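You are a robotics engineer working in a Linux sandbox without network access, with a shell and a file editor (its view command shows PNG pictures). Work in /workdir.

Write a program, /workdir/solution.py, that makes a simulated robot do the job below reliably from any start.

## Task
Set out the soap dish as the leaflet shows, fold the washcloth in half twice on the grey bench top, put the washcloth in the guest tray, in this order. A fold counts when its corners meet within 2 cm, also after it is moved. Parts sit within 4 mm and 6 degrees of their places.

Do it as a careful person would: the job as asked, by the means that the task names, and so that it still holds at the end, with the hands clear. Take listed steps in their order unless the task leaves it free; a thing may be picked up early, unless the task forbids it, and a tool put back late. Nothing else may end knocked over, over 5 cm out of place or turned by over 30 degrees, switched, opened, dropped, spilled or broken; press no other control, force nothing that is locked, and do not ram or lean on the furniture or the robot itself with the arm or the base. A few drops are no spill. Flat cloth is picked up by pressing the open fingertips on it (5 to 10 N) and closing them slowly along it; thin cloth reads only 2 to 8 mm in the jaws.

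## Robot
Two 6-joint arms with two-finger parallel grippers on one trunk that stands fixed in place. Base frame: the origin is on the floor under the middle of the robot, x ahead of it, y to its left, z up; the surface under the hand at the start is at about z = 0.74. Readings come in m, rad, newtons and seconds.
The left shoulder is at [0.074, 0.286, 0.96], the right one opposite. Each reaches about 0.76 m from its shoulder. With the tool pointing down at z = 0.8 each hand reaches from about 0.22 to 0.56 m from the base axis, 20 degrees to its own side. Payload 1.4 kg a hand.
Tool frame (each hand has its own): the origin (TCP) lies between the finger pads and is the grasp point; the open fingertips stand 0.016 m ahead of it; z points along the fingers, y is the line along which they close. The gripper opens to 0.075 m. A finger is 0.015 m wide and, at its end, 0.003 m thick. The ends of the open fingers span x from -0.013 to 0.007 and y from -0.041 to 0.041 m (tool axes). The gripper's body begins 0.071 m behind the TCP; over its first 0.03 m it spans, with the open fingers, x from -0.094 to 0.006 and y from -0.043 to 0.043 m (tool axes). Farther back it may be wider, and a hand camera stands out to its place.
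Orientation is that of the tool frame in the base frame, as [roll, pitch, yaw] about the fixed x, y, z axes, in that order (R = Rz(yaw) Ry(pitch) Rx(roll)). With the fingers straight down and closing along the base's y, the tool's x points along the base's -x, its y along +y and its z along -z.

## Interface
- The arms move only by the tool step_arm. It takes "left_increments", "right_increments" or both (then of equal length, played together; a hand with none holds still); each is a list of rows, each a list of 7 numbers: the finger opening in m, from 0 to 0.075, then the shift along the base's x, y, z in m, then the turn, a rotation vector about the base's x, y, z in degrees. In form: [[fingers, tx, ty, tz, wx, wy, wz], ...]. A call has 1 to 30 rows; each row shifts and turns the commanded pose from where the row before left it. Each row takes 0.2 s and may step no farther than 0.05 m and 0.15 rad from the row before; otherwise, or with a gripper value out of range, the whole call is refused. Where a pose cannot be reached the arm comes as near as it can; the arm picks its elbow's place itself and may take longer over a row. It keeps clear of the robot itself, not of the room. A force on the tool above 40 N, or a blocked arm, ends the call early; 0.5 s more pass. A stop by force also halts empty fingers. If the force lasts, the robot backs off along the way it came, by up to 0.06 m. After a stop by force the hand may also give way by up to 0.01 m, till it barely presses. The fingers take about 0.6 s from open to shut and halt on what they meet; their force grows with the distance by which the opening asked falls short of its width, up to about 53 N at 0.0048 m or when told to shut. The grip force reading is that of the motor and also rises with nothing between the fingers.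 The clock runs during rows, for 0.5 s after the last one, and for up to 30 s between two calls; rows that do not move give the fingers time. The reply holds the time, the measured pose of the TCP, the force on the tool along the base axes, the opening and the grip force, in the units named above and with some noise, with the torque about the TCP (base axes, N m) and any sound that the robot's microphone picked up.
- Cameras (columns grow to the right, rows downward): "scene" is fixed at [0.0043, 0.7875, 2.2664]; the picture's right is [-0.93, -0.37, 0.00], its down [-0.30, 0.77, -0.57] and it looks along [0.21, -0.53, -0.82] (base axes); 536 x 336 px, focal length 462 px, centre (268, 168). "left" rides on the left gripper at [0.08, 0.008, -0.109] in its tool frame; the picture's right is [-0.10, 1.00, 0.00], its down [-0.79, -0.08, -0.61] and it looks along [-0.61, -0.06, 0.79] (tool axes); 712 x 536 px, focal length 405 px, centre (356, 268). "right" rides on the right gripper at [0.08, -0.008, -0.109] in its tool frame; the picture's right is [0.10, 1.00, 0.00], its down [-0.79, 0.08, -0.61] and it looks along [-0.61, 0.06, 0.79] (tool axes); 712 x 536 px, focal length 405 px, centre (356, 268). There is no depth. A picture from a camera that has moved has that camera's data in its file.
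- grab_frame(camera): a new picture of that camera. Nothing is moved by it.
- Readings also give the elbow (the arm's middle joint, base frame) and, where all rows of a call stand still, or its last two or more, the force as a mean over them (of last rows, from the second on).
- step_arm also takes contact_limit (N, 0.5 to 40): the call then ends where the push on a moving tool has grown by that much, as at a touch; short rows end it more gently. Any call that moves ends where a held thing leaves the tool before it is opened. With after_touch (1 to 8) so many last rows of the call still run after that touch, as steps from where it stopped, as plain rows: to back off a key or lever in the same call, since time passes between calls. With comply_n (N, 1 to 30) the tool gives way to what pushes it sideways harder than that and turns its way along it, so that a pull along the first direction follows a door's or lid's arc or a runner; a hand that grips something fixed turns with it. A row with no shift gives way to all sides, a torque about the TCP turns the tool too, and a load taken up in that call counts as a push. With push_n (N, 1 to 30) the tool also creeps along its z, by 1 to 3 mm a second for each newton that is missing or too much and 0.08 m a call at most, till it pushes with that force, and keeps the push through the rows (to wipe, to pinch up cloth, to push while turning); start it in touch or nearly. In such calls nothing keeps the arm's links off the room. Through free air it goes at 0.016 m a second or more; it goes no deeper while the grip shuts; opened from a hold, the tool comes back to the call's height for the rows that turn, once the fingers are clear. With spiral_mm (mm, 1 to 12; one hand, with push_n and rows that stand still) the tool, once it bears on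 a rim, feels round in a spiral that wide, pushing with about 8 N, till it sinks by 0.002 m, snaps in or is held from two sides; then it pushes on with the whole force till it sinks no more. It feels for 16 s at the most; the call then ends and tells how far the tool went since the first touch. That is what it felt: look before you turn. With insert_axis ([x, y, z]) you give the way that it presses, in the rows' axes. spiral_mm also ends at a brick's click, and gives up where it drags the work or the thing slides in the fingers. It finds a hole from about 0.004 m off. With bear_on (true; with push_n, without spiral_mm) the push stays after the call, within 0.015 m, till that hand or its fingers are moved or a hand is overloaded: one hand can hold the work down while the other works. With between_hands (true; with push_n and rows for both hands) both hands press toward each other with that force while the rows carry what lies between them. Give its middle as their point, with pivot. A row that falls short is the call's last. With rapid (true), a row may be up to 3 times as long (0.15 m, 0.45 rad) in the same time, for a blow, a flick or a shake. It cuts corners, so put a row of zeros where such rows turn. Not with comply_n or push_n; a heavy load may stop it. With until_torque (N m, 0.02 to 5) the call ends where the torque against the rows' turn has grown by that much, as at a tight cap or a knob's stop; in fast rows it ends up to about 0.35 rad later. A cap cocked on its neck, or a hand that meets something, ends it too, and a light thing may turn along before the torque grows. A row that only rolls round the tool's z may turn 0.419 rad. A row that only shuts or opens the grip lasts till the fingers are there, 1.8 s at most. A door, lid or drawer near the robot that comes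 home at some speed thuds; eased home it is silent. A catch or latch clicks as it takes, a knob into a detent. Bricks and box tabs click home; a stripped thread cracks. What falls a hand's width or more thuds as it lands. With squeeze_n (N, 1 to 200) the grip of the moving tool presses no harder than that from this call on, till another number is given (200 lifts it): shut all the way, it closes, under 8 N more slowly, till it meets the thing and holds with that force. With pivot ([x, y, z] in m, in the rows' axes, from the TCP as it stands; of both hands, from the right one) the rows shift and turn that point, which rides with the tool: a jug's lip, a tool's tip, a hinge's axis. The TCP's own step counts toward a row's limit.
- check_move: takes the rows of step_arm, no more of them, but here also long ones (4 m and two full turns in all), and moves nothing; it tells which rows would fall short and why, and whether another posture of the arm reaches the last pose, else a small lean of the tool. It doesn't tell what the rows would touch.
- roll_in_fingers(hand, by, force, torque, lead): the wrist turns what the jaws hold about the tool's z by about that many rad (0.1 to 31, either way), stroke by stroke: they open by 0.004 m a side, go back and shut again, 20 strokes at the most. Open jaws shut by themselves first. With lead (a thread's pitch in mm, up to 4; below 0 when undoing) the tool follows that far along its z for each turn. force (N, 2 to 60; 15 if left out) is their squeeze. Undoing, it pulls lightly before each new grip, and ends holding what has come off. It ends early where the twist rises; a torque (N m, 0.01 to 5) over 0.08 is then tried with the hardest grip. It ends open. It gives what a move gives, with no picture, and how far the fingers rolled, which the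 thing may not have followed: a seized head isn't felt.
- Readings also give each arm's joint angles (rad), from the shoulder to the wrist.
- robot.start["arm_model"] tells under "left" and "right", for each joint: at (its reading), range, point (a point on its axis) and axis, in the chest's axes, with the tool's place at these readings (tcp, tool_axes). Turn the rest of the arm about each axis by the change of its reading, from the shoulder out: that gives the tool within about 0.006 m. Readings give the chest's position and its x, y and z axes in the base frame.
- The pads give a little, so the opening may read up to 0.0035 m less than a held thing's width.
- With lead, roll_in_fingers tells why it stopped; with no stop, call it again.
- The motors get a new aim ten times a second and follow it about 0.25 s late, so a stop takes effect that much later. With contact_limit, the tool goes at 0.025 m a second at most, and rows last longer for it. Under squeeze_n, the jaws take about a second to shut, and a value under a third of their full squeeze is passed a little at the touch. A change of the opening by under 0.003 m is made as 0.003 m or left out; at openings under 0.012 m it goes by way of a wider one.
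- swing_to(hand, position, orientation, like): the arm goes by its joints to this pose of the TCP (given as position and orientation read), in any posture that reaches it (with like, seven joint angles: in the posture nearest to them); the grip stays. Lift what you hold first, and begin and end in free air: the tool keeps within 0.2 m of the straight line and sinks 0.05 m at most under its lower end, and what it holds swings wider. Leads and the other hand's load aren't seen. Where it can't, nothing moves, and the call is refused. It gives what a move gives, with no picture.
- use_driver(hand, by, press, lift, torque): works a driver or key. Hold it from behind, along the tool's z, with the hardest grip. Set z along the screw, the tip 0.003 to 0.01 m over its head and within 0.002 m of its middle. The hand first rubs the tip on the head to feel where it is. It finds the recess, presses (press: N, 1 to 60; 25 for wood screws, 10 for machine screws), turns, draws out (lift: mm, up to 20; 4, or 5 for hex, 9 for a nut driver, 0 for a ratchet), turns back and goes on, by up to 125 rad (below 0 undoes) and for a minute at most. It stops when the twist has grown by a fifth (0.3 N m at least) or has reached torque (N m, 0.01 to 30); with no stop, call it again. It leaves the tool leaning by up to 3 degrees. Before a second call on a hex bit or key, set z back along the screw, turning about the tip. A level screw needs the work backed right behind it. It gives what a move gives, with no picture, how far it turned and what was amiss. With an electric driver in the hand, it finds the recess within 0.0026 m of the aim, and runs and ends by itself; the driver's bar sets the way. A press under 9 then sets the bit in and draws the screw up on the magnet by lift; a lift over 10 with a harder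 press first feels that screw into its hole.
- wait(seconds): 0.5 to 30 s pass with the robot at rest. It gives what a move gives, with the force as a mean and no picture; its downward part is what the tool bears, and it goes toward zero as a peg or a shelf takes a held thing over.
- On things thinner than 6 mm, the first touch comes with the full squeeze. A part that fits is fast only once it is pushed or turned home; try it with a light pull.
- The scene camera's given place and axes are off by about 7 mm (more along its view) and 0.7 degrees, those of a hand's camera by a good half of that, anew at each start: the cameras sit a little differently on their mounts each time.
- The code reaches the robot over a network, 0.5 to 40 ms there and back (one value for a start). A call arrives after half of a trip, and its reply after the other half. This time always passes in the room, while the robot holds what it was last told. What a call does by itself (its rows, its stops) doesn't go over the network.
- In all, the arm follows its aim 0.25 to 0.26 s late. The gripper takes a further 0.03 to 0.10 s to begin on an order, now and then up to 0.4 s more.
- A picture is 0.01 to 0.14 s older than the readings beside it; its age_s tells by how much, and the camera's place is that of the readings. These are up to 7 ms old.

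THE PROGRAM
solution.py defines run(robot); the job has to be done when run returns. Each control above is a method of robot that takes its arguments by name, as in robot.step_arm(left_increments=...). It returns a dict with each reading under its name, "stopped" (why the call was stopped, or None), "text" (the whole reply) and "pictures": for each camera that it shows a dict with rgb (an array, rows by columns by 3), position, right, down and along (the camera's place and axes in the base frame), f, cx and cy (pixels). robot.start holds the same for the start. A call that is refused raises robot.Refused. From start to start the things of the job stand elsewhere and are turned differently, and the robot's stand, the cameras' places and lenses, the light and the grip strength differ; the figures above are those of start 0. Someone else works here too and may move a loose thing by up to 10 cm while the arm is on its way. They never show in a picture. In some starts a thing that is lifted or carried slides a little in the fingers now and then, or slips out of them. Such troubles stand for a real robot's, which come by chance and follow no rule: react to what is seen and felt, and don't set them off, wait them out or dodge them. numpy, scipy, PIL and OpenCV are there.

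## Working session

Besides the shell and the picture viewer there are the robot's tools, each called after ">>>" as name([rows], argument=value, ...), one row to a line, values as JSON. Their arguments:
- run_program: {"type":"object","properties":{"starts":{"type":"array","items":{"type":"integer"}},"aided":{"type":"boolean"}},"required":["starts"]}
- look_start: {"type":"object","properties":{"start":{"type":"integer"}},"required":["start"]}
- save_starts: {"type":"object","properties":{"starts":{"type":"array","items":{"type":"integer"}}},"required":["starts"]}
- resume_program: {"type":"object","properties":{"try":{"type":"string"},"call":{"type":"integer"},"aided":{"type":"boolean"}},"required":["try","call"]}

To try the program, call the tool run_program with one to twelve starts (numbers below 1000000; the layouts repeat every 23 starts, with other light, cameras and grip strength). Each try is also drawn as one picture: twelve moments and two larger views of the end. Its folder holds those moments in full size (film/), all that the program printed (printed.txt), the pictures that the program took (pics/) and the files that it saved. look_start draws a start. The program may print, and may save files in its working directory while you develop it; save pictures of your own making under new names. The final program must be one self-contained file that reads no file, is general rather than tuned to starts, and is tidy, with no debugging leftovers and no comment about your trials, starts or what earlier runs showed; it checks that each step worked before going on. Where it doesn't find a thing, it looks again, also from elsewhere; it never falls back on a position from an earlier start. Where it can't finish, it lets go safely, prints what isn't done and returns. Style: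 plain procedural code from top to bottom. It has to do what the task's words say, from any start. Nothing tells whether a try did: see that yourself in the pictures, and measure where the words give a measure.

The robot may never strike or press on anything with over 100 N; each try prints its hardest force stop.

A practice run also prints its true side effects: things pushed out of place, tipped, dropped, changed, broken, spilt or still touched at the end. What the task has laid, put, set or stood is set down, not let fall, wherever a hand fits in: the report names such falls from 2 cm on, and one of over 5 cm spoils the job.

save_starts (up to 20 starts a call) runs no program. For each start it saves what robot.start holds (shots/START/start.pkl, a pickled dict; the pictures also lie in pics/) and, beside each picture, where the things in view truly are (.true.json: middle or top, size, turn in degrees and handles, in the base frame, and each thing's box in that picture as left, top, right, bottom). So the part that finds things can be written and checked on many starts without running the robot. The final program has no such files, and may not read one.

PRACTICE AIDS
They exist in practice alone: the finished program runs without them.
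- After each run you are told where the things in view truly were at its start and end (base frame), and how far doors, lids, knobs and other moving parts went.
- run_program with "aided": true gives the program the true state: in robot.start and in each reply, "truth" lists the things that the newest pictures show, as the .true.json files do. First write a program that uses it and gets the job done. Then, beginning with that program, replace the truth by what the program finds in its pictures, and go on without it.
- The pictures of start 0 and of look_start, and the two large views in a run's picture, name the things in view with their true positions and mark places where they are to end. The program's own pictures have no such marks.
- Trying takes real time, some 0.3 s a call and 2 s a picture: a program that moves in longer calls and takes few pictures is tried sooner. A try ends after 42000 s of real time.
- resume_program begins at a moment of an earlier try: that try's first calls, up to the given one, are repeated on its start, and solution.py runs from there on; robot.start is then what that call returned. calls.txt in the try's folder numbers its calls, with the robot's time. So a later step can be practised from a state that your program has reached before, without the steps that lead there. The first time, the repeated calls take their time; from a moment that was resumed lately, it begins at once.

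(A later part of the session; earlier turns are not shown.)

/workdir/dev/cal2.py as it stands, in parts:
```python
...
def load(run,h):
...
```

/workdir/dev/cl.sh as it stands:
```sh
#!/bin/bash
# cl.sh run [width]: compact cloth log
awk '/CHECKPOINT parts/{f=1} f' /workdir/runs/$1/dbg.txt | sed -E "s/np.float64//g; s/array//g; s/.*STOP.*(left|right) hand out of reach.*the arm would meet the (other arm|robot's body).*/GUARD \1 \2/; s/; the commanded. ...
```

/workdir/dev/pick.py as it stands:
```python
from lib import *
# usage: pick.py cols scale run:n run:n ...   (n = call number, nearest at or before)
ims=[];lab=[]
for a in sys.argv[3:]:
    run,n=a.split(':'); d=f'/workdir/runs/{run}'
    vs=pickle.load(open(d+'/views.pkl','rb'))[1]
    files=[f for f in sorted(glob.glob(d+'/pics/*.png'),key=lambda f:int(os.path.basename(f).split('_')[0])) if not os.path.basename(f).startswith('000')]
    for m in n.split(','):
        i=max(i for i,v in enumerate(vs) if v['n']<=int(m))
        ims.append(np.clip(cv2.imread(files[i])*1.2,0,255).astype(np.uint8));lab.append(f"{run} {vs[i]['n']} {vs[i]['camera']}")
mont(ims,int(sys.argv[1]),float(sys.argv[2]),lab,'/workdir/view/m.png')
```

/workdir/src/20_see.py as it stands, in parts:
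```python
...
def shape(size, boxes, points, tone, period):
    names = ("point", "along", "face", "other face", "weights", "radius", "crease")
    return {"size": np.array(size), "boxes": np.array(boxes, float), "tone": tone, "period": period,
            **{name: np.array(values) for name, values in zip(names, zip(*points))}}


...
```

```bash
cd /workdir && cat src/20_see.py
```

```text
# ------------------------------------------------------------------ pictures

# Convex pieces of the finger on the tool's +y side (y from its pad), in the tool frame.
FINGER_CUTS = [(0.016, 0.0065, -0.008, 0.003), (-0.013, 0.006, -0.029, 0.007),
               (-0.052, 0.006, -0.058, 0.024), (-0.071, 0.004, -0.060, 0.025)]
APEX = np.array([0.0062, 0.0388, 0.0150])   # the corner of an open fingertip that the camera sees on top


def project(view, points):
    local = (points - view["pose"][0]) @ view["pose"][1]
    return local[..., :2] / np.maximum(local[..., 2:], 1e-3) * view["f"] + view["centre"]


def on_plane(view, pixels, z):
    rays = np.c_[(pixels - view["centre"]) / view["f"], np.ones(len(pixels))] @ view["pose"][1].T
    return view["pose"][0] + rays * ((z - view["pose"][0][2]) / np.minimum(rays[:, 2:], -1e-3))


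def sample(image, pixels):
    """Interpolated values of an image at pixels given as an array of rows by columns by 2."""
    pixels = pixels.astype(np.float32)
    return cv2.remap(image, pixels[..., 0], pixels[..., 1], cv2.INTER_LINEAR, borderMode=cv2.BORDER_REPLICATE)


def gripper_mask(view, hand, width):
    """Where the hand's own gripper hides the view."""
    mask = np.zeros(view["rgb"].shape[:2], np.uint8)
    pieces = [[(x, y, z) for x in (0.004, -0.06) for y in (-0.062, 0.062) for z in (-0.062, -0.085)]]
    for side in (-1, 1):
        cuts = [[(x, side * (width / 2 + y), z) for x in (near, far) for y in (0, thick)]
                for z, near, far, thick in FINGER_CUTS]
        pieces += [a + b for a, b in zip(cuts, cuts[1:])]
    for piece in pieces:
        pixels = project(view | {"pose": ARM[hand]["camera"]}, np.array(piece) - TIP)
        cv2.fillConvexPoly(mask, cv2.convexHull(pixels.round().astype(np.int32)), 1)
    return cv2.dilate(mask, np.ones((9, 9), np.uint8)) > 0


def make_view(picture, camera):
    rgb = np.asarray(picture["rgb"])
    view = {"camera": camera, "rgb": rgb, "f": picture["f"], "centre": np.array([picture["cx"], picture["cy"]]) - 0.5,
            "log": np.log(cv2.GaussianBlur(rgb.astype(np.float32), (0, 0), 0.8) + 6)}
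    if camera in HANDS:
        view.update(q=ARM[camera]["q"], width=ARM[camera]["width"])
        return refresh(view)
    return view | {"pose": camera_pose(picture), "blind": np.zeros(rgb.shape[:2], bool)}


def refresh(view):
    """Works out a hand camera's place with the present calibration."""
    hand = view["camera"]
    view["hand"] = tip_pose(hand, view["q"])
    view["pose"] = compose(view["hand"], ARM[hand]["camera"])
    view["blind"] = gripper_mask(view, hand, view["width"])
    return view


def look(camera):
    return make_view(ROBOT["link"].grab_frame(camera=camera)["pictures"][camera], camera)


def shade(view, weights):
    return view["log"] @ np.array(weights, np.float32)


def fingertip_pixel(view, guess):
    """The top of the dark fingertip near this pixel, if it stands out from what is behind it."""
    left, top = int(guess[0]) - 40, int(guess[1]) - 40
    patch = cv2.GaussianBlur(view["rgb"].max(2).astype(np.float32), (0, 0), 0.7)[top:top + 100, left:left + 80]
    patch = cv2.resize(patch, None, fx=4, fy=4)
    dark, light = np.percentile(patch[-60:], 15), np.median(patch[:200])
    mask = cv2.morphologyEx((patch < dark + 0.45 * (light - dark)).astype(np.uint8), cv2.MORPH_OPEN, np.ones((9, 9)))
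    labels = cv2.connectedComponents(mask)[1]
    if light < 1.6 * dark + 5 or not labels[-1].any():
        return None
    rows, columns = np.nonzero(labels == np.bincount(labels[-1][labels[-1] > 0]).argmax())
    cap = columns[rows < rows.min() + 10]
    if rows.min() < 8 or np.ptp(cap) > 50:
        return None
    return np.array([left + (cap.mean() + 0.5) / 4 - 0.5, top + rows.min() / 4 - 0.5])


def calibrate_camera(hand, views):
    """Finds how the camera sits on the gripper from where it sees the open fingertips."""
    mount, corners = ARM[hand]["camera"], APEX * [[1, -1, 1], [1, 1, 1]] - TIP
    typical = {"rgb": np.median([view["rgb"] for view in views], axis=0)}
    seen = []
    for guess in project(views[0] | {"pose": mount}, corners):
        found = [p for p in (fingertip_pixel(view, guess) for view in views + [typical]) if p is not None]
        if not found:
            return False
        seen.append(np.median(found, axis=0))

    def moved(x):
        return mount[0] + x[:3], mount[1] @ yaw_matrix(x[3])

    change = least_squares(lambda x: (project(views[0] | {"pose": moved(x)}, corners) - seen).ravel(),
                           np.zeros(4), x_scale=0.01).x
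    if np.linalg.norm(change[:3]) > 0.02 or abs(change[3]) > 2 * DEG:
        return False
    ARM[hand]["camera"] = moved(change)
    return True


# ------------------------------------------------------------------ shapes of the things

# Weights of log red, green and blue that are high on a material.
WOODY, BRIGHT, WHITE = (1, 0, -1), (1 / 3, 1 / 3, 1 / 3), (0, 0.3, 0.7)
BROWN, PINK, GREEN = (1, -0.7, -0.45), (1, -2, 1), (-1, 1.5, -0.5)
TRAY_FLOOR, DECK, POCKET_Y, WELL_Y, WELL = 0.005, 0.013, 0.100, -0.039, 0.194
X, Y, Z = np.eye(3)


def edge_points(a, b, faces, weights, radius=0.0, crease=False):
    """Points along an edge between two faces. A crease shows from every side, others only as an outline."""
    a, b = np.array(a, float), np.array(b, float)
    count = max(2, round(np.linalg.norm(b - a) / 0.004))
    return [(a + (b - a) * (i + 0.5) / count - radius * (faces[0] + faces[1]), unit(b - a), *faces,
             weights, radius, crease) for i in range(count)]


def ring_points(half, y, z, level, facing, weights, radius=0.0, trim=0.0, crease=False):
    """The four edges of a level rectangle; facing is 1 for a block and -1 for a hole."""
    points = []
    for s in (-1, 1):
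        points += edge_points((s * half[0], y - half[1] + trim, z), (s * half[0], y + half[1] - trim, z),
                              (level, facing * s * X), weights, radius, crease)
        points += edge_points((trim - half[0], y + s * half[1], z), (half[0] - trim, y + s * half[1], z),
                              (level, facing * s * Y), weights, radius, crease)
    return points


def block_points(size, weights, radius, corner):
    half = np.array(size[:2]) / 2
    points = ring_points(half, 0, size[2], Z, 1, weights, radius, corner)
    points += ring_points(half, 0, 0, -Z, 1, weights, radius, corner)
    for sx, sy in ((1, 1), (1, -1), (-1, 1), (-1, -1)):
        x, y = sx * half[0], sy * half[1]
        points += edge_points((x, y, radius), (x, y, size[2] - radius), (sx * X, sy * Y), weights, corner)
    return points


def shape(size, boxes, points, tone, period):
    names = ("point", "along", "face", "other face", "weights", "radius", "crease")
    return {"size": np.array(size), "boxes": np.array(boxes, float), "tone": tone, "period": period,
            **{name: np.array(values) for name, values in zip(names, zip(*points))}}


def tray_shape(w=0.103, n=0.142, h=0.026, wall=0.006, pocket=(0.0485, 0.030)):
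    front = WELL_Y + WELL / 2
    boxes = [[(-w, -n, 0), (wall - w, n, h)], [(w - wall, -n, 0), (w, n, h)], [(-w, -n, 0), (w, wall - n, h)],
             [(-w, -n, 0), (w, n, TRAY_FLOOR)], [(-w, front, 0), (w, POCKET_Y - pocket[1], DECK)],
             [(-w, POCKET_Y + pocket[1], 0), (w, n, DECK)], [(-w, front, 0), (-pocket[0], n, DECK)],
             [(pocket[0], front, 0), (w, n, DECK)]]
    points = ring_points((w, n), 0, 0, -Z, 1, WOODY) + ring_points(pocket, POCKET_Y, DECK, Z, -1, BRIGHT, crease=True)
    for s in (-1, 1):
        points += edge_points((s * w, -n, h), (s * w, n, h), (Z, s * X), WOODY)
        points += edge_points((s * (w - wall), wall - n, h), (s * (w - wall), n, h), (Z, -s * X), BRIGHT, crease=True)
    points += edge_points((-w, -n, h), (w, -n, h), (Z, -Y), WOODY)
    points += edge_points((wall - w, n, DECK), (w - wall, n, DECK), (Z, Y), WOODY)
    points += edge_points((wall - w, wall - n, h), (w - wall, wall - n, h), (Z, Y), BRIGHT, crease=True)
    points += edge_points((wall - w, front, DECK), (w - wall, front, DECK), (Z, -Y), BRIGHT, crease=True)
    return shape((2 * w, 2 * n, h), boxes, points, (WOODY, 0.35), 2 * np.pi)


def dish_shape(n=0.0475, w=0.029, h=0.0185, wall=0.0028, radius=0.001, corner=0.004):
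    boxes = [[(-n, -w, 0), (n, w, 0.004)], [(-n, -w, 0), (wall - n, w, h)], [(n - wall, -w, 0), (n, w, h)],
             [(-n, -w, 0), (n, wall - w, h)], [(-n, w - wall, 0), (n, w, h)]]
    points = block_points((2 * n, 2 * w, h), WHITE, radius, corner)
    points += ring_points((n - wall, w - wall), 0, h, Z, -1, WHITE, radius, wall)
    return shape((2 * n, 2 * w, h), boxes, points, None, np.pi)


def rest_shape(n=0.042, w=0.0235, h=0.022, runner=0.0078, step=0.014, slat=0.0092, pitch=0.01875, radius=0.0008):
    boxes, points = [], []
    for s in (-1, 1):
        y = s * (w - runner / 2)
        boxes.append([(-n, y - runner / 2, 0), (n, y + runner / 2, step)])
        points += [(p[0] + y * Y, *p[1:]) for p in block_points((2 * n, runner, step), BROWN, radius, radius)]
    for x in pitch * np.arange(-2, 3):
        boxes.append([(x - slat / 2, -w, step), (x + slat / 2, w, h)])
        points += [(p[0] + (x, 0, step), *p[1:]) for p in block_points((slat, 2 * w, h - step), BROWN, radius, radius)]
    return shape((2 * n, 2 * w, h), boxes, points, ((1, -0.7, -0.3), 0.2), np.pi)


def soap_shape(n=0.0372, w=0.0218, h=0.026, radius=0.0065):
    return shape((2 * n, 2 * w, h), [[(-n, -w, 0), (n, w, h)]], block_points((2 * n, 2 * w, h), PINK, radius, radius),
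                 (PINK, 0.2), np.pi)


SHAPES = {"tray": tray_shape(), "dish": dish_shape(), "rest": rest_shape(), "soap": soap_shape()}
PARTS = ("dish", "rest", "soap")


# ------------------------------------------------------------------ measuring a thing by its edges

BLOOM = 0.4   # pixels by which blur moves an edge to its dark side, for each unit of its steepness


def rays_hit(boxes, eye, points, near, far):
    """Whether the lines of sight through the points meet a box between two multiples of their length."""
    rays = points - eye + 1e-9
    a, b = (boxes[:, None, 0] - eye) / rays, (boxes[:, None, 1] - eye) / rays
    enter, leave = np.minimum(a, b).max(2), np.maximum(a, b).min(2)
    return ((enter < leave) & (leave > near) & (enter < far)).any(0)


def visible_edges(view, name, pose, others):
    """The points of a thing's edges that this view shows, with their outward normals and colour weights."""
    form = SHAPES[name]
    eye = pose[1].T @ (view["pose"][0] - pose[0])
    sight = unit(form["point"] - eye)
    normal = unit(np.cross(form["along"], sight))
    outline = (sight * form["face"]).sum(1) * (sight * form["other face"]).sum(1) < 0
    outwards = np.where(form["crease"][:, None], form["other face"], form["face"] + form["other face"])
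    normal *= np.sign((normal * outwards).sum(1))[:, None]
    points = form["point"] + normal * form["radius"][:, None]
    beside = points + normal * (0.0004 + 0.45 * form["radius"][:, None])
    if name == "dish":
        hidden = rays_hit(form["boxes"], eye, beside, 0, 1.02)
    else:
        hidden = rays_hit(form["boxes"], eye, beside + normal * 0.001, 0, 9) | rays_hit(form["boxes"], eye, beside, 0, 9)
    covered = rays_hit(form["boxes"], eye, points + 0.0004 * Z, 0, 0.995)
    shown = np.where(form["crease"], ~covered, outline & ~hidden)
    points, normal = pose[0] + points[shown] @ pose[1].T, normal[shown] @ pose[1].T
    pixels = project(view, points)
    height, width = view["blind"].shape
    free = (pixels > 4).all(1) & (pixels < [width - 5, height - 5]).all(1)
    free &= (points - view["pose"][0]) @ view["pose"][1][:, 2] > 0.03
    free[free] &= ~view["blind"][pixels[free, 1].astype(int), pixels[free, 0].astype(int)]
    for other, (position, axes) in others.items():
        boxes = SHAPES[other]["boxes"] + np.array([[-1, -1, 0], [1, 1, 1]]) * (0.0 if other == "tray" else 0.0012)
        free &= ~rays_hit(boxes, axes.T @ (view["pose"][0] - position), (points - position) @ axes, 0, 1)
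    return points[free], normal[free], form["weights"][shown][free]


def edge_profiles(view, name, pose, others, reach):
    """For each visible edge point: how sharply the thing's colour ends along its normal, in steps of half
    a pixel, how many pixels the point moves that way when the thing shifts or turns, and how far the
    brighter side seems to spill over the edge."""
    points, normals, weights = visible_edges(view, name, pose, others)
    if len(points) < 15:
        return None
    pixels = project(view, points)
    across = (project(view, points + 1e-4 * normals) - pixels) / 1e-4
    levers, directions = (points - pose[0]) @ pose[1], normals @ pose[1]
    slopes = np.c_[directions, np.cross(levers, directions)] * np.linalg.norm(across, axis=1)[:, None]
    steps = np.arange(-reach - 1.5, reach + 1.6, 0.5)
    line = pixels[:, None] + unit(across)[:, None] * steps[:, None]
    along = unit(across)[:, None, ::-1] * [1, -1]
    colours = np.mean([sample(view["log"], line + along * shift) for shift in (-2.4, -1.2, 0, 1.2, 2.4)], axis=0)
    falls = np.pad(colours[:, :-4] - colours[:, 4:], ((0, 0), (2, 2), (0, 0)))
    fall = (falls * weights[:, None]).sum(2)
    fall[sample(view["blind"].astype(np.float32), line) > 0] = 0
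    return steps, fall, slopes, BLOOM * (falls * abs(weights[:, None])).sum(2) / abs(weights).sum(1)[:, None]


def edge_offsets(steps, fall, bloom, reach):
    """How far from each point the picture's edge lies, in pixels; NaN where none shows."""
    best = np.clip((fall * np.exp(-0.5 * (steps / reach) ** 2)).argmax(1), 3, len(steps) - 4)
    before, peak, after = (fall[np.arange(len(best)), best + i] for i in (-1, 0, 1))
    offsets = steps[best] + 0.25 * np.clip((before - after) / np.minimum(before - 2 * peak + after, -1e-6), -1, 1)
    offsets -= bloom[np.arange(len(best)), best]
    return np.where((peak > 0.06) & (before > 0) & (after > 0) & (peak >= np.maximum(before, after)), offsets, np.nan)


def best_shift(view, name, pose, spread, search, others):
    """Tries all small shifts and level turns of a thing, and gives the pose at which most edges meet."""
    sight = (pose[0] - view["pose"][0]) @ pose[1]
    edges = edge_profiles(view, name, pose, others, 1.5 * search * view["f"] / np.linalg.norm(sight) + 8)
    if not edges:
        return pose
    steps, fall, slopes, _ = edges
    shifts = np.linspace(-search, search, 17)
    x, y, depth, yaw = (a.ravel() for a in np.meshgrid(shifts, shifts, np.linspace(-2, 2, 5) * spread[2],
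                                                       np.linspace(-5, 5, 9) * DEG))
    moves = np.c_[np.c_[x, y, 0 * x] + np.outer(depth, sight / max(abs(sight[2]), 0.6 * np.linalg.norm(sight))),
                  np.outer(yaw, Z)]
    index = np.clip(np.round((moves @ slopes.T - steps[0]) * 2).astype(int), 0, len(steps) - 1)
    best = moves[np.tanh(fall / 0.2)[np.arange(len(fall)), index].sum(1).argmax()]
    return compose(pose, (best[:3], turn(best[3:])))


def fit(view, name, pose, spread, search=0.006, others=None):
    """Lays a thing's edges on those of the picture, starting from a pose that is known to about spread
    (shift and turn in its own axes). Gives the pose, the share of edge points that fit and their normal
    equations, or None if too little of it shows."""
    prior, others, reach = pose, others or {}, 3.5
    if name == "tray":
        reach = max(reach, search * view["f"] / np.linalg.norm(pose[0] - view["pose"][0]))
    else:
        pose = best_shift(view, name, pose, spread, search, others)
    for reach in [max(2.5, reach * 0.7 ** i) for i in range(3 + int(np.log(reach / 2.5) / 0.357))]:
        edges = edge_profiles(view, name, pose, others, reach)
        if not edges:
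            return None
        offsets = edge_offsets(*edges[:2], edges[3], reach)
        found = ~np.isnan(offsets)
        offsets, slopes = offsets[found], edges[2][found]
        away = np.r_[pose[1].T @ (pose[0] - prior[0]), turn_of(prior[1].T @ pose[1])]
        step = np.zeros(6)
        for width in np.array([1.0, 0.5, 0.3, 0.25, 0.25]) * reach:
            weight = 1 / (1 + ((offsets - slopes @ step) / width) ** 2) ** 2 / max(1.0, reach / 4) ** 2
            normal = slopes.T @ (slopes * weight[:, None])
            step = np.linalg.solve(normal + np.diag(spread ** -2.0), slopes.T @ (weight * offsets) - away / spread ** 2)
        pose = compose(pose, (step[:3], turn(step[3:])))
    rest = offsets - slopes @ step
    near = abs(rest) < np.maximum(1.0, 0.0005 * np.linalg.norm(slopes[:, :3], axis=1))
    return {"pose": pose, "share": near.sum() / len(found), "count": len(found),
            "normal": normal, "pull": slopes.T @ (weight * rest)}


def best_fit(view, name, starts, spread, search, others, share, count):
    """The best of the fits from these starts, if it has at least this share of at least so many points."""
    fits = [fit(view, name, start, spread, search, others) for start in starts]
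    dbg("fits", name, view["camera"], [f and (round(float(f["share"]), 2), f["count"]) for f in fits])
    return max((f for f in fits if f and f["share"] > share and f["count"] > count),
               key=lambda f: f["share"], default=None)


# ------------------------------------------------------------------ searching the bench

CELL = 0.002


def grid_over(low, high, cell=CELL):
    return np.stack(np.meshgrid(*(np.arange(a, b, cell) for a, b in zip(low, high)), indexing="ij"), -1)


GRID = grid_over((0.12, -0.70), (0.86, 0.56))


def bench_margin(points):
    """How far these points lie inside the bench top's front and left edges."""
    return np.minimum(points[..., 0] - BENCH.get("front", 0.0), BENCH.get("left", 1.0) - points[..., 1])


def from_above(view, image, z, grid=GRID):
    """An image redrawn on a grid at the level z, and how well the view shows each cell."""
    points = np.dstack([grid, np.full(grid.shape[:2], z)])
    pixels = project(view, points)
    clear = np.pad(~view["blind"][2:-2, 2:-2], 2).astype(np.float32)
    rays = points - view["pose"][0]
    steep = -rays[..., 2] / np.linalg.norm(rays, axis=2)
    shown = (sample(clear, pixels) > 0.99) & (rays @ view["pose"][1][:, 2] > 0.03) & (steep > 0.3)
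    return sample(image, pixels), (shown * steep ** 2).astype(np.float32)


def colourful(view):
    """How far each pixel's colour is from the bench top's grey."""
    tint = cv2.blur(view["log"] - view["log"].mean(2, keepdims=True), (3, 3))
    some = tint[::4, ::4][~view["blind"][::4, ::4]]
    return np.linalg.norm(tint - np.median(some[np.linalg.norm(some, axis=1) <= np.percentile(np.linalg.norm(some, axis=1), 40)], axis=0), axis=2)


def evidence(views, name, level, grid):
    """For each cell, between -1 and 1: whether it looks like this thing, standing at that level."""
    form, total, weight = SHAPES[name], 0.0, 0.15
    for view in views:
        if form["tone"]:
            weights, threshold = form["tone"]
            tone, shown = from_above(view, shade(view, weights), level + form["size"][2] * 0.6, grid)
            vote = np.clip((tone - threshold) / (0.4 * threshold), -1, 1)
            if name == "rest":
                light, _ = from_above(view, shade(view, BRIGHT), level + form["size"][2] * 0.6, grid)
                usual = np.percentile(light[shown > 0], 70) if shown.any() else 0.0
                vote = np.minimum(vote, np.clip((usual - 0.35 - light) / 0.15, -1, 1))
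        else:
            light, shown = from_above(view, shade(view, WHITE), level + form["size"][2], grid)
            ridge = cv2.morphologyEx(light, cv2.MORPH_TOPHAT, np.ones((6, 6), np.uint8))
            vote = cv2.dilate(np.clip(ridge / 0.07 - 1, -1, 1), np.ones((3, 3), np.uint8))
            vote[from_above(view, colourful(view), level + form["size"][2], grid)[0] > 0.15] = -1
        total, weight = total + vote * shown, weight + shown
    return (total / weight).astype(np.float32)


def template(name, yaw):
    size = SHAPES[name]["size"]
    half = int((np.hypot(size[0], size[1]) / 2 + 0.03) / CELL)
    cells = np.stack(np.meshgrid(*[np.arange(-half, half + 1) * CELL] * 2, indexing="ij"), -1)
    outside = (abs(cells @ yaw_matrix(yaw)[:2, :2]) - size[:2] / 2).max(2)
    if name == "dish":
        on, off = abs(outside + 0.0015) < 0.002, (abs(outside + 0.0015) > 0.009) & (outside < 0.018)
    else:
        on, off = outside < 0, (outside > 0.006) & (outside < 0.022)
    return (on / on.sum() - off / off.sum()).astype(np.float32) / 2


def candidates(views, name, count, middle=(0.47, -0.05), radius=0.5, level=BENCH_Z):
    """The likeliest poses of a thing within radius of middle, best first."""
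    span = radius + SHAPES[name]["size"][:2].max()
    grid = grid_over(np.maximum(np.array(middle[:2]) - span, GRID[0, 0]),
                     np.minimum(np.array(middle[:2]) + span, GRID[-1, -1]))
    votes = evidence(views, name, level, grid)
    yaws = np.arange(0, np.pi, 6 * DEG)
    scores = np.array([cv2.filter2D(votes, -1, template(name, yaw), borderType=cv2.BORDER_CONSTANT) for yaw in yaws])
    allowed = (np.linalg.norm(grid - middle[:2], axis=2) < radius) & (bench_margin(grid) > 0)
    best, poses = np.where(allowed, scores.max(0), -1), []
    while len(poses) < count and best.max() > 0.12:
        i, j = np.unravel_index(best.argmax(), best.shape)
        poses.append(flat_pose(*grid[i, j], level, yaws[scores[:, i, j].argmax()]))
        dbg("candidate", name, best[i, j], ps(poses[-1])) if radius > 0.2 else 0
        best[np.linalg.norm(grid - grid[i, j], axis=2) < 0.04] = -1
    return poses


# ------------------------------------------------------------------ calibration

def is_calibrated(hand):
    return sum(sight["hand"] == hand for sight in SIGHTS) >= 4


def note_sight(view, name, found):
    """Keeps a measurement of a thing that lies on the bench; it is one landmark until it is moved."""
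    fresh = {"place": np.r_[found["pose"][0][:2], yaw_of(found["pose"][1])]}
    sight = {"hand": view["camera"], "q": view["q"], "mark": MARKS.setdefault(name, fresh),
             "normal": found["normal"], "pull": found["pull"], "seen": compose(inverse(view["pose"]), found["pose"]),
             "depth": 0.002 if name == "tray" else 0.008}
    SIGHTS.append(sight)
    calibrate()
    if sight["misfit"] > 40:
        dbg("new mark", name, sight["misfit"], fresh["place"], MARKS[name]["place"])
        sight["mark"] = MARKS[name] = fresh
        calibrate()


def levelled(pose, z):
    return flat_pose(pose[0][0], pose[0][1], z, yaw_of(pose[1]))


def calibrate():
    """Fits the errors of both arms, and the places of the landmarks, to all sights."""
    marks = list({id(sight["mark"]): sight["mark"] for sight in SIGHTS}.values())
    column = {id(mark): 2 * len(ERROR_SPREAD) + 3 * i for i, mark in enumerate(marks)}
    play = np.array([0.1, 0.1, 0.1, 0.25, 0.25, 0.25]) * DEG
    for lenience in (100.0, 10.0, 3.0, 1.0, 1.0):
        stiffness = np.r_[np.tile(ERROR_SPREAD ** -2.0, 2), np.ones(3 * len(marks))]
        normal = np.diag(stiffness)
        pull = -stiffness * np.r_[ARM["left"]["error"], ARM["right"]["error"], np.zeros(3 * len(marks))]
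        for sight in SIGHTS:
            hand, place = sight["hand"], sight["mark"]["place"]
            tips, twists = tip_pose(hand, sight["q"], True)
            position, axes = compose(compose(tips, ARM[hand]["camera"]), sight["seen"])
            gap = np.r_[axes.T @ (np.r_[place[:2], BENCH_Z] - position), turn_of(axes.T @ yaw_matrix(place[2]))]
            carried = np.r_[axes.T @ (twists[:3] + np.cross(twists[3:].T, position - tips[0]).T), axes.T @ twists[3:]]
            slopes = np.zeros((6, len(pull)))
            first = HANDS.index(hand) * len(ERROR_SPREAD)
            slopes[:, first:first + len(ERROR_SPREAD)] = -carried
            first = column[id(sight["mark"])]
            slopes[:3, first:first + 2], slopes[3:, first + 2] = axes.T[:, :2], axes[2]
            depth = np.r_[sight["seen"][0] @ sight["seen"][1], 0, 0, 0] * sight["depth"]
            noise = ((carried[:, :6] * play ** 2) @ carried[:, :6].T + np.outer(depth, depth)
                     + np.diag([0.0007 ** 2] * 3 + [(0.2 * DEG) ** 2] * 3))
            soften = np.linalg.inv(np.eye(6) + sight["normal"] @ noise)
            weight = soften @ sight["normal"]
            force = soften @ sight["pull"] - weight @ gap
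            sight["misfit"] = force @ np.linalg.solve(weight + np.eye(6), force)
            trust = 1 / (1 + sight["misfit"] / (12 * lenience))
            normal += trust * slopes.T @ weight @ slopes
            pull += trust * slopes.T @ force
        step = np.linalg.solve(normal, pull)
        for hand, change in zip(HANDS, step[:2 * len(ERROR_SPREAD)].reshape(2, -1)):
            ARM[hand]["error"] = ARM[hand]["error"] + change
        for mark in marks:
            mark["place"] = mark["place"] + step[column[id(mark)]:][:3]
    for name, mark in MARKS.items():
        THINGS[name] = flat_pose(*mark["place"][:2], BENCH_Z, mark["place"][2])
```

```bash
cd /workdir && cat dev/x9.py; cat dev/fake.py; cat dev/ed.py; cat dev/lib.py; cat dev/hp.py; ls runs | tr '\n' ' '
```

```text
def seen_box(tag, middle, distance=0.42, level=0.002):
    o = look_at_cloth(middle, distance, level); b = o and box_of(o)
    dbg('BOX', tag, bx(b)); cloth_log(tag)
    return o, b
def true_gap(pairs):
    c = true_cloth(); return max(np.linalg.norm(c[i] - c[j]) for i, j in pairs)
ALL = [(i, j) for i in range(4) for j in range(i)]
def true_flat():
    c = true_cloth(); return min(np.linalg.norm(c[i] - c[i - 1]) for i in range(4)) > 0.262 and min(np.linalg.norm(c[i] - c[i - 2]) for i in range(2)) > 0.368
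def unpinch(opening):
    for _ in range(2):
        if send({h: still_rows(list(np.arange(0.012, opening + 0.001, 0.006))) for h in HANDS}): break
    for h in HANDS: ARM[h]['grip'] = opening
    glide([{h: raised(hand_pose(h), 0.05) for h in HANDS}], 0.012); cloth_log('unpinched')
def corner_pictures(box):
    for hand, i in (('left', 2), ('right', 1)):
        ARM[hand]['grip'] = 0.0
        go_look(hand, box['corners'][i], 0.18, 0.0, -10 * DEG, above=16 * DEG, floor=0.81)
def cloth_experiment(v):
    TRY.update(v); print('variant', list(v.values()), end=': ')
    outline = find_cloth(); cloth_log('heap'); tried = []
    for attempt in range(3):
        for above in (14, -5, 0):
            choice = outline and choose_corners(outline, tried)
            if choice: break
            outline = look_at_cloth(outline['middle'] if outline else work_place(SIDE / 2), 0.46, above=above * DEG)
        if not choice: return print('no corners')
        tried.append((choice[0]['left']['place'], choice[0]['right']['place']))
        spread(*choice)
        outline, box = seen_box('flat', work_place(SIDE / 2))
        op = ROBOT['link'].truth['washcloth']['lies_open']; print('open', op, true_flat(), end=' ')
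        if true_flat(): break
    else:
        if op < 0.9: return print()
    checkpoint('flat')
    if v['pre'] and pinch_sides(box, v['pre']): unpinch(v['pre'])
    for _ in range(2):
        if fold_first(box): break
        outline, box = seen_box('flat again', box['pose'][0])
    outline, box = seen_box('half', fold_place(SIDE / 2) + 0.06 * X, 0.36, 0.006)
    g = min(true_gap([(0, 3), (1, 2)]), true_gap([(0, 1), (2, 3)])); print('half', round(g * 1000), end=' ')
    checkpoint('half')
    if g > 0.07: return print()
    for _ in range(2):
        if fold_second(box): break
        outline, box = seen_box('half again', box['pose'][0], 0.36, 0.006)
    outline, box = seen_box('quarter', fold_place(SIDE / 4) + 0.06 * X, 0.3, 0.01)
    print('quarter', round(true_gap(ALL) * 1000), end=' ')
    corner_pictures(box)
    checkpoint('quarter')
    if true_gap(ALL) > 0.08: return print()
    if take_folded(box):
        drape({'right': tipped((fold_place(SIDE / 4), tool_axes(np.pi / 2, 10 * DEG)), X, v['tilt3'] * DEG)}, -X, path_onto_bench(0.12, 0.011))
    outline, box = seen_box('moved', fold_place(SIDE / 4) + 0.06 * X, 0.3, 0.01)
    print('moved', round(true_gap(ALL) * 1000), end=' ')
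    TRY['take'] = v['take2']
    if take_folded(box): lay_in_tray()
    well = compose(THINGS['tray'], flat_pose(0, WELL_Y, 0, 0))
    ARM['right']['grip'] = 0.0; w = go_look('right', well[0], 0.3, lean=-20 * DEG, above=15 * DEG)
    o = w and cloth_outline([w], well[0], 0.015, 0.14); dbg('BOX tray', ps(well), bx(o and box_of(o, yaw_of(well[1]))))
    park('right'); cloth_log('tray'); print('tray', round(true_gap(ALL) * 1000))
KEYS = 'left right pre opening1 offset1 tilt1 opening2 offset2 tilt2 take take2 tilt3'.split()
TA, TB, TC, TD = (45, 0.014, 0.05), (45, 0.022, 0.05), (0, 0.012, 0.04), (28, 0.016, 0.05)
ROWS = [(45, -45, 0, 0.045, 0.001, 30, 0.07, 0.002, 30, TA, TC, 0), (90, 0, 0.045, 0.045, 0.001, 30, 0.05, 0.002, 30, TB, TA, 20),
        (45, 0, 0, 0.07, 0.001, 30, 0.07, 0.004, 0, TD, TB, 0), (45, -45, 0.07, 0.07, 0.002, 0, 0.05, 0.004, 0, TA, TD, 20),
        (90, -45, 0.03, 0.06, 0.001, 30, 0.06, 0.002, 30, TB, TC, 0), (45, 0, 0.06, 0.03, 0.002, 0, 0.04, 0.002, 30, TC, TA, 20)]
def variant(i): return dict(zip(KEYS, ROWS[i % len(ROWS)]))
# offline stand-in: exact kinematics, cloth drawn as a polygon that follows a script. usage: fake.py run variant
import sys, os, pickle, glob
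os.makedirs('/tmp/fake_start0', exist_ok=True); os.chdir('/tmp/fake_start0')
exec(compile(open('/workdir/solution.py').read(), '/workdir/solution.py', 'exec'))
class Fake:
    class Refused(Exception): pass
    def __init__(s, run):
        s.a, t, m, si, b, n, s.truth0 = pickle.load(open(f'/workdir/runs/{run}/state_parts.pkl', 'rb'))
        ARM.update(s.a); s.cmd = {h: chain(h, s.a[h]['q'])[0] for h in HANDS}; s.w = {h: 0.05 for h in HANDS}
        s.pics = pickle.load(open(f'/workdir/shots/{int(run.split("start")[1]) % 23}/start.pkl', 'rb'))['pictures']
        s.t = 0; c = np.array(s.truth0['washcloth']['own_corners']); s.poly = np.array([c[2], c[1], c[1] + [0.02, 0.1, 0], c[3]]); s.start = s.reply(); s.low = 9
    def reply(s):
        r = {'stopped': None, 'text': '', 'time_s': s.t}
        for h in HANDS:
            r.update({h + '_position': s.cmd[h][0].tolist(), h + '_orientation': Rotation.from_matrix(s.cmd[h][1]).as_euler('xyz').tolist(), h + '_grip_width': s.w[h], h + '_contact_force': [0, 0, 0], h + '_joint angles': [0] * 7})
        r['truth'] = [dict(s.truth0['washcloth'], lies_open=1.0, own_corners=np.tile(s.poly[0], (4, 1)).tolist())]
        return r
    def step_arm(s, **k):
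        for h in HANDS:
            rows = k.get(h + '_increments', [])
            assert len(rows) <= 30 and (h + '_increments' not in k or rows)
            for row in rows:
                assert 0 <= row[0] <= 0.075 and np.linalg.norm(row[1:4]) <= 0.05 and np.linalg.norm(row[4:]) * DEG <= 0.15, row
                s.cmd[h] = s.cmd[h][0] + row[1:4], turn(np.array(row[4:]) * DEG) @ s.cmd[h][1]; s.w[h] = max(row[0], 0.004)
        if 'left_increments' in k and 'right_increments' in k: assert len(k['left_increments']) == len(k['right_increments'])
        s.t += 0.5 + 0.2 * max(len(k.get(h + '_increments', [])) for h in HANDS)
        return s.reply()
    def grab_frame(s, camera):
        p = dict(s.pics[camera]); im = np.full(p['rgb'].shape, 130, np.uint8)
        pose = compose(hand_pose(camera), ARM[camera]['camera']) if camera in HANDS else camera_pose(p)
        P = np.concatenate([np.linspace(a, b, 20) for a, b in zip(s.poly, np.roll(s.poly, 1, 0))]); P[:, 2] = 0.742
        u = project({'pose': pose, 'f': p['f'], 'centre': np.array([p['cx'], p['cy']]) - 0.5}, P)
        cv2.fillPoly(im, [np.clip(u, -5000, 5000).round().astype(np.int32)], (60, 130, 90)); p['rgb'] = im
        return s.reply() | {'pictures': {camera: p}}
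F = Fake(sys.argv[1]); restore(F, f'/workdir/runs/{sys.argv[1]}/state_parts.pkl')
# no friction in the stand-in
FRICTION[:] = 0; STIFFNESS[:] = 1e5
for h in HANDS: ARM[h]['lead'][:] = 0
_drape = drape
def rect(c, sx, sy): return np.array([c + [a * sx / 2, b * sy / 2, 0] for a, b in ((-1, -1), (1, -1), (1, 1), (-1, 1))])
def drape(ends, way, path):
    r = _drape(ends, way, path); length = 0.24 if path[0][1] > 0.2 else 0.12; c = np.mean([p[0] for p in ends.values()], 0) - way * length / 2
    F.poly = rect(c, SIDE, SIDE) if length > 0.2 else rect(c, SIDE / 2, SIDE) if len(ends) == 2 else rect(c, SIDE / 2, SIDE / 2)
    return r
def true_flat(): return True
_glide = glide
def glide(stops, *a, **k):
    r = _glide(stops, *a, **k)
    for h, p in stops[-1].items():
        e = np.linalg.norm(hand_pose(h)[0] - p[0]); t = np.linalg.norm(turn_of(hand_pose(h)[1] @ p[1].T)) / DEG
        if e > 0.003 or t > 5: dbg('  GLIDE', h, ps(p), 'short', round(e * 1000), 'tip', round(t))
    return r
exec(sys.argv[2]); print('time', F.t, 'calls', ROBOT['link'].n)
def sub(path, old, new):
    path = '/workdir/' + path; s = open(path).read(); assert s.count(old) == 1, (path, old[:60], s.count(old)); open(path, 'w').write(s.replace(old, new))
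def cut(path, start, end, new):
    path = '/workdir/' + path; s = open(path).read(); i = s.index(start); j = s.index(end, i) if end else len(s); open(path, 'w').write(s[:i] + new + s[j:])
A, S, V, P, C = 'src/10_arm.py', 'src/20_see.py', 'src/30_survey.py', 'src/40_parts.py', 'src/50_cloth.py'
import glob,pickle,sys,json,os
for _f in sorted(glob.glob('/workdir/src/*.py')): exec(compile(open(_f).read(),_f,'exec'))
np.set_printoptions(precision=4,suppress=True,linewidth=200)
from mont import mont
class Fake:
    def __init__(s,st): s.start=st
def shot(s): return pickle.load(open(f'/workdir/shots/{s}/start.pkl','rb'))
NAMES={'tray':'guest tray','dish':'soap dish','rest':'slatted soap rest','soap':'soap bar'}
def truth_poses(things):
    o={}
    for n,m in NAMES.items():
        for t in things:
            if t['name']==m and 'centre' in t: o[n]=flat_pose(*t['centre'][:2],t['foot_top_z'][0],t['yaw']*DEG)
    return o
def layout(s):
    T=json.load(open(f'/workdir/shots/{s%23}/pics/000_scene.true.json'))['things'];return truth_poses(T),T
def overlay(view,items,im=None,zoom=1):
    im=cv2.resize(view['rgb'][...,::-1],None,fx=zoom,fy=zoom,interpolation=cv2.INTER_CUBIC) if im is None else im
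    for name,pose,col in items:
        P,_,_=visible_edges(view,name,pose,{})
        for u in (project(view,P)+0.5)*zoom-0.5: cv2.circle(im,(int(round(u[0])),int(round(u[1]))),0 if zoom<2 else 1,col,-1)
    return im
def dbg(*a): print(*[(f'{x:.4f}' if isinstance(x,(float,np.floating)) else x) for x in a])
def checkpoint(n): pass
def ps(p): return f'({p[0][0]:.4f} {p[0][1]:.4f} {p[0][2]:.4f} | {yaw_of(p[1])/DEG:.1f})'
def load_run(run,fresh=True):
    d=f'/workdir/runs/{run}'
    arm,vs=pickle.load(open(d+'/views.pkl','rb'))
    ARM.clear();ARM.update(arm);THINGS.clear();MARKS.clear();SIGHTS.clear()
    files=[f for f in sorted(glob.glob(d+'/pics/*.png'),key=lambda f:int(os.path.basename(f).split('_')[0])) if not os.path.basename(f).startswith('000')]
    out=[]
    for v,f in zip(vs,files):
        assert f.endswith(v['camera']+'.png'),(f,v['camera'])
        rgb=cv2.imread(f)[...,::-1].copy()
        w=dict(v,rgb=rgb,file=f,log=np.log(cv2.GaussianBlur(rgb.astype(np.float32),(0,0),0.8)+6))
        w['true']=truth_poses(list(v['truth'].values()))
        if v['camera'] in HANDS:
            h=v['camera']; ARM[h]['error']=v['error'][h]; ARM[h]['camera']=v['mount'][h]; refresh(w)
        else: w['blind']=np.zeros(rgb.shape[:2],bool)
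        out.append(w)
    return out
def use(v):
    for h in HANDS: ARM[h]['error']=v['error'][h]; ARM[h]['camera']=v['mount'][h]; ARM[h]['q']=v['qs'][h]; ARM[h]['width']=v['widths'][h]
    BENCH.update(v.get('bench',{}))
def true_lie(n): return ''
import pickle,subprocess,sys
# usage: hp.py run cols scale [from to] : montage of the hand-camera pictures
run=sys.argv[1]; n=[str(v['n']) for v in pickle.load(open(f'/workdir/runs/{run}/views.pkl','rb'))[1] if v['camera']!='scene']
if len(sys.argv)>4: n=[m for m in n if int(sys.argv[4])<=int(m)<=int(sys.argv[5])]
subprocess.run(['python3','/workdir/dev/pick.py',sys.argv[2],sys.argv[3],run+':'+','.join(n)],cwd='/workdir/dev')
002_start1 004_start0 005_start5 005_start9 006_start5 007_start5 008_start10 009_start0 009_start14 009_start6 010_start0 010_start15 010_start17 010_start4 011_start0 011_start1 011_start13 011_start14 011_start15 011_start17 011_start2 011_start20 011_start22 011_start4 011_start6 011_start8 012_start0 013_start14 014_start0 015_start0 016_start0 016_start1 016_start13 016_start14 016_start15 016_start17 016_start2 016_start20 016_start22 016_start4 016_start6 016_start8 017_start22 018_start10 018_start11 018_start13 018_start15 018_start16 018_start18 018_start2 018_start3 018_start4 018_start5 018_start7 018_start9 019_start15 019_start16 019_start3 020_start5 021_start3 022_start3 023_start3 024_start3 025_start3 026_start3 027_start3 028_start3 029_start3 030_start3 
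```

```bash
cd /workdir && for s in 3 9 10 18; do echo "== $s"; dev/cl.sh 018_start$s 230 | awk '/BOX flat/{print; getline; print; exit} {print}' | grep -vE "^\[[0-9]+\] (fits|pairs|over)"; done
```

```text
== 3
[279] CHECKPOINT parts call 279 cpu 34.116
[288] CLOTH heap [[491, 12, 3], [538, -87, 3], [317, 5, 6], [462, 153, 4]] d03 144 d12 239 d01 110 d23 207 d02 174 d13 252 open 0.430 top 0.054 w [0.0, 0.0] t 435.100
[288] corners [([0.54, -0.097], 125, 6.5), ([0.555, 0.007], 207, 5.6), ([0.467, 0.15], -116, 0.6), ([0.32, 0.006], 22, 0.2)]
[292] corner left { ([0.466, 0.149, 0.74 ]),  (-2.031),  (0.581)} [{ ([0.467 , 0.148, 0.74 ]),  (-2.001),  (0.378)}]
[295] corner right { ([0.320, 0.006 , 0.74 ]),  (0.387),  (0.233)} [{ ([0.322, 0.002, 0.74 ]),  (0.413),  (0.063)}]
[299] pressed l: along -0.4 across -0.5 z 3.7 tilt 0.10 yaw 0.0 w 30.0 | r: along -1.4 across -0.3 z 4.4 tilt -0.27 yaw 0.1 w 29.9 | 
[300] closed l: along -1.1 across 0.2 z 3.5 tilt -0.01 yaw 0.0 w 7.7 | r: along 1.3 across -0.4 z 4.1 tilt 0.35 yaw 0.1 w 4.7 | 
[303] stretched [0.000 0.222 0.000]
[305] CLOTH hanging [[597, 105, 29], [629, -144, 80], [589, -82, 272], [585, 139, 274]] d03 248 d12 206 d01 256 d23 221 d02 307 d13 346 open 0.160 top 0.300 w [0.007, 0.004] t 475.100
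[305] hanging ['(0.603 0.130 1.035 | -174.3)', '(0.602 -0.090 1.026 | 173.2)']
[308] CLOTH draped [[593, 152, 3], [586, -124, 4], [323, -86, 11], [317, 143, 3]] d03 276 d12 266 d01 276 d23 229 d02 360 d13 379 open 0.950 top 0.023 w [0.007, 0.004] t 483.200
[308] draped l: along -6.7 across 6.7 z -0.1 tilt -2.38 yaw 0.6 w 7.4 | r: along 10.9 across 3.7 z 4.4 tilt 3.23 yaw 0.1 w 4.6 | 
[309] STOP None ["right hand out of reach, approached as far as the arm can: row 1 (row 1: the arm can't take that pose from this posture; short by 0.0 m and 0.07 rad)", "left joints allow a turn about the tool's z of: [2.618, -1.
[319] BOX flat (0.457 0.014 0.740 | -0.9) size [278. 276.] stray 5 gaps [2. 7. 3. 2.] corners [[320, -117], [594, -129], [598, 150], [317, 155]]
[320] CLOTH flat [[593, 152, 3], [586, -124, 4], [315, -109, 4], [315, 154, 4]] d03 278 d12 271 d01 276 d23 263 d02 381 d13 388 open 0.980 top 0.009 w [0.0, 0.0] t 507.700
== 9
[419] CHECKPOINT parts call 419 cpu 47.654
[428] CLOTH heap [[491, 112, 3], [538, 13, 3], [317, 105, 6], [462, 253, 4]] d03 144 d12 239 d01 110 d23 207 d02 174 d13 252 open 0.430 top 0.054 w [0.0, 0.0] t 620.400
[428] corners [([0.312, 0.107], 22, 0.0), ([0.534, 0.006], 119, 4.9), ([0.46, 0.25], -116, 0.3)]
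[432] corner left { ([0.459, 0.249, 0.74 ]),  (-2.031),  (0.345)} [{ ([0.461, 0.248, 0.74 ]),  (-2.018),  (0.462)}]
GUARD right other arm
[436] corner right { ([0.312, 0.107, 0.74 ]),  (0.381),  (0.004)} [{ ([0.312, 0.101, 0.74 ]),  (0.395),  (0.205)}]
[442] pressed l: along -1.6 across -0.5 z 5.1 tilt -0.01 yaw 0.2 w 30.0 | r: along -0.6 across -1.4 z 3.8 tilt -0.26 yaw 0.3 w 30.0 | 
[443] closed l: along -0.1 across 0.2 z 5.0 tilt 0.46 yaw 0.3 w 4.3 | r: along 0.9 across -1.0 z 4.1 tilt 0.08 yaw 0.3 w 5.8 | 
[446] stretched [0.002 0.221 -0.001]
[448] CLOTH hanging [[589, 245, 22], [586, 9, 68], [582, 60, 272], [577, 277, 270]] d03 250 d12 210 d01 240 d23 217 d02 311 d13 336 open 0.130 top 0.297 w [0.003, 0.003] t 665.700
[448] hanging ['(0.596 0.270 1.029 | -179.9)', '(0.589 0.048 1.028 | 163.2)']
[451] CLOTH draped [[582, 301, 3], [589, 24, 3], [319, 56, 6], [308, 282, 6]] d03 275 d12 272 d01 277 d23 226 d02 359 d13 381 open 0.960 top 0.015 w [0.003, 0.003] t 674.200
[451] draped l: along -6.2 across -0.2 z 0.8 tilt -1.49 yaw -0.0 w 3.8 | r: along 10.1 across 2.3 z 1.1 tilt 2.47 yaw 0.5 w 3.1 | 
[452] STOP None ["right hand out of reach, approached as far as the arm can: row 1 (row 1: the arm can't take that pose from this posture; short by 0.0 m and 0.052 rad)", "left joints allow a turn about the tool's z of: [2.094, -2
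[462] BOX flat (0.447 0.159 0.740 | 0.2) size [277. 274.] stray 5 gaps [6. 7. 3. 0.] corners [[312, 27], [588, 18], [583, 297], [306, 296]]
[463] CLOTH flat [[582, 301, 3], [588, 24, 3], [313, 33, 3], [308, 296, 5]] d03 274 d12 275 d01 277 d23 263 d02 380 d13 390 open 1.000 top 0.009 w [0.0, 0.0] t 699.200
== 10
[270] CHECKPOINT parts call 270 cpu 33.201
[279] CLOTH heap [[491, 12, 3], [538, -87, 3], [317, 5, 6], [462, 153, 4]] d03 144 d12 239 d01 110 d23 207 d02 174 d13 252 open 0.430 top 0.054 w [0.0, 0.0] t 411.000
[279] corners [([0.539, -0.098], 124, 7.1), ([0.467, 0.149], -117, 0.3), ([0.322, 0.007], 22, 0.1)]
[283] corner left { ([0.467, 0.148, 0.74 ]),  (-2.037),  (0.337)} [{ ([0.469, 0.148, 0.74 ]),  (-2.001),  (0.346)}]
[286] corner right { ([0.321, 0.007 , 0.74 ]),  (0.387),  (0.131)} [{ ([0.323, 0.001, 0.74 ]),  (0.408),  (0.202)}]
[293] pressed l: along -0.1 across 0.1 z 10.8 tilt 0.05 yaw -0.1 w 30.0 | r: along -1.7 across 0.0 z 4.2 tilt -0.26 yaw -0.0 w 30.0 | 
[294] closed l: along -1.4 across 0.8 z 10.3 tilt -0.47 yaw -0.2 w 5.1 | r: along -1.0 across 0.4 z 4.2 tilt -0.09 yaw -0.1 w 7.5 | 
[297] stretched [-0.005 0.229 -0.000]
[299] CLOTH hanging [[602, 136, 34], [591, -128, 57], [586, -85, 273], [597, 141, 264]] d03 230 d12 220 d01 265 d23 226 d02 326 d13 339 open 0.150 top 0.296 w [0.002, 0.003] t 454.200
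[299] hanging ['(0.598 0.136 1.025 | -134.8)', '(0.601 -0.096 1.025 | 173.8)']
[302] CLOTH draped [[589, 149, 3], [584, -130, 3], [321, -89, 9], [329, 143, 3]] d03 260 d12 266 d01 279 d23 232 d02 358 d13 374 open 0.960 top 0.021 w [0.002, 0.003] t 462.200
[302] draped l: along -7.1 across 1.0 z 4.8 tilt -2.13 yaw 0.2 w 2.7 | r: along 7.0 across 3.1 z 2.3 tilt 1.96 yaw 0.5 w 3.0 | 
[312] BOX flat (0.454 0.009 0.740 | -2.1) size [276. 275.] stray 4 gaps [3. 6. 2. 3.] corners [[314, -119], [588, -137], [596, 142], [319, 152]]
[313] CLOTH flat [[589, 149, 3], [584, -130, 3], [310, -115, 4], [317, 155, 4]] d03 272 d12 274 d01 279 d23 270 d02 384 d13 391 open 1.000 top 0.010 w [0.0, 0.0] t 485.500
== 18
[777] CHECKPOINT parts call 777 cpu 80.926
[786] CLOTH heap [[453, -5, 3], [516, -96, 3], [292, -25, 8], [467, 127, 4]] d03 133 d12 235 d01 111 d23 232 d02 162 d13 228 open 0.460 top 0.053 w [0.0, 0.0] t 1175.400
[786] corners [([0.286, -0.023], 15, 0.0), ([0.516, -0.109], 145, 4.5), ([0.46, 0.128], -133, 0.0)]
[790] corner left { ([0.460, 0.128, 0.74 ]),  (-2.324),  (0.042)} [{ ([0.461, 0.128, 0.74 ]),  (-2.277),  (0.064)}]
[793] corner right { ([0.285, -0.023, 0.74 ]),  (0.266),  (0.020)} [{ ([0.288, -0.024, 0.74 ]),  (0.249),  (0.460)}]
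[801] pressed l: along 1.0 across 1.4 z 4.8 tilt 0.20 yaw -0.2 w 29.9 | r: along -0.7 across -1.6 z 4.2 tilt 0.02 yaw -0.1 w 29.9 | 
[802] closed l: along 3.5 across 2.2 z 4.9 tilt 0.60 yaw -0.2 w 4.7 | r: along 1.7 across -0.7 z 4.4 tilt 0.58 yaw 0.0 w 4.3 | 
[805] stretched [0.000 0.228 0.000]
[807] CLOTH hanging [[573, 165, 23], [573, -98, 47], [580, -74, 273], [572, 172, 274]] d03 251 d12 227 d01 264 d23 246 d02 346 d13 353 open 0.110 top 0.290 w [0.004, 0.004] t 1221.200
[807] hanging ['(0.592 0.165 1.030 | -175.7)', '(0.591 -0.063 1.027 | -138.3)']
[810] CLOTH draped [[586, 189, 3], [585, -89, 3], [314, -76, 14], [311, 176, 9]] d03 275 d12 272 d01 278 d23 252 d02 380 d13 381 open 0.970 top 0.015 w [0.004, 0.004] t 1229.200
[810] draped l: along -4.9 across 2.8 z 1.0 tilt -1.60 yaw -0.2 w 4.0 | r: along 4.1 across 4.9 z 0.1 tilt 1.04 yaw 0.6 w 4.0 | 
[820] BOX flat (0.446 0.052 0.740 | -1.5) size [274. 275.] stray 4 gaps [0. 5. 3. 2.] corners [[309, -76], [580, -94], [587, 189], [311, 192]]
[821] CLOTH flat [[586, 189, 3], [586, -89, 3], [311, -76, 6], [313, 192, 6]] d03 273 d12 275 d01 278 d23 268 d02 382 d13 392 open 1.000 top 0.009 w [0.0, 0.0] t 1252.300
```

```bash
cd /workdir && python3 - <<'E'
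import cv2,numpy as np
ims=[]
for s in (0,2,5,7,13,15,16,18):
    import pickle
    st=pickle.load(open(f'shots/{s}/start.pkl','rb'))
    p=st['pictures']['scene']; 
    R=np.array([p['right'],p['down'],p['along']]).T; o=np.array(p['position'])
    xs=np.arange(0.66,0.14,-0.0015); ys=np.arange(0.40,-0.25,-0.0015)
    G=np.stack(np.meshgrid(xs,ys,indexing='ij'),-1); P=np.dstack([G,np.full(G.shape[:2],0.75)])
    l=(P-o)@R; u=(l[...,:2]/l[...,2:]*p['f']+[p['cx'],p['cy']]).astype(np.float32)
    ims.append(cv2.remap(np.asarray(p['rgb'])[...,::-1].copy(),u[...,0],u[...,1],cv2.INTER_CUBIC))
cv2.imwrite('view/m.png',np.vstack([np.hstack(ims[:4]),np.hstack(ims[4:])]))
E
```

```text
(no output)
```

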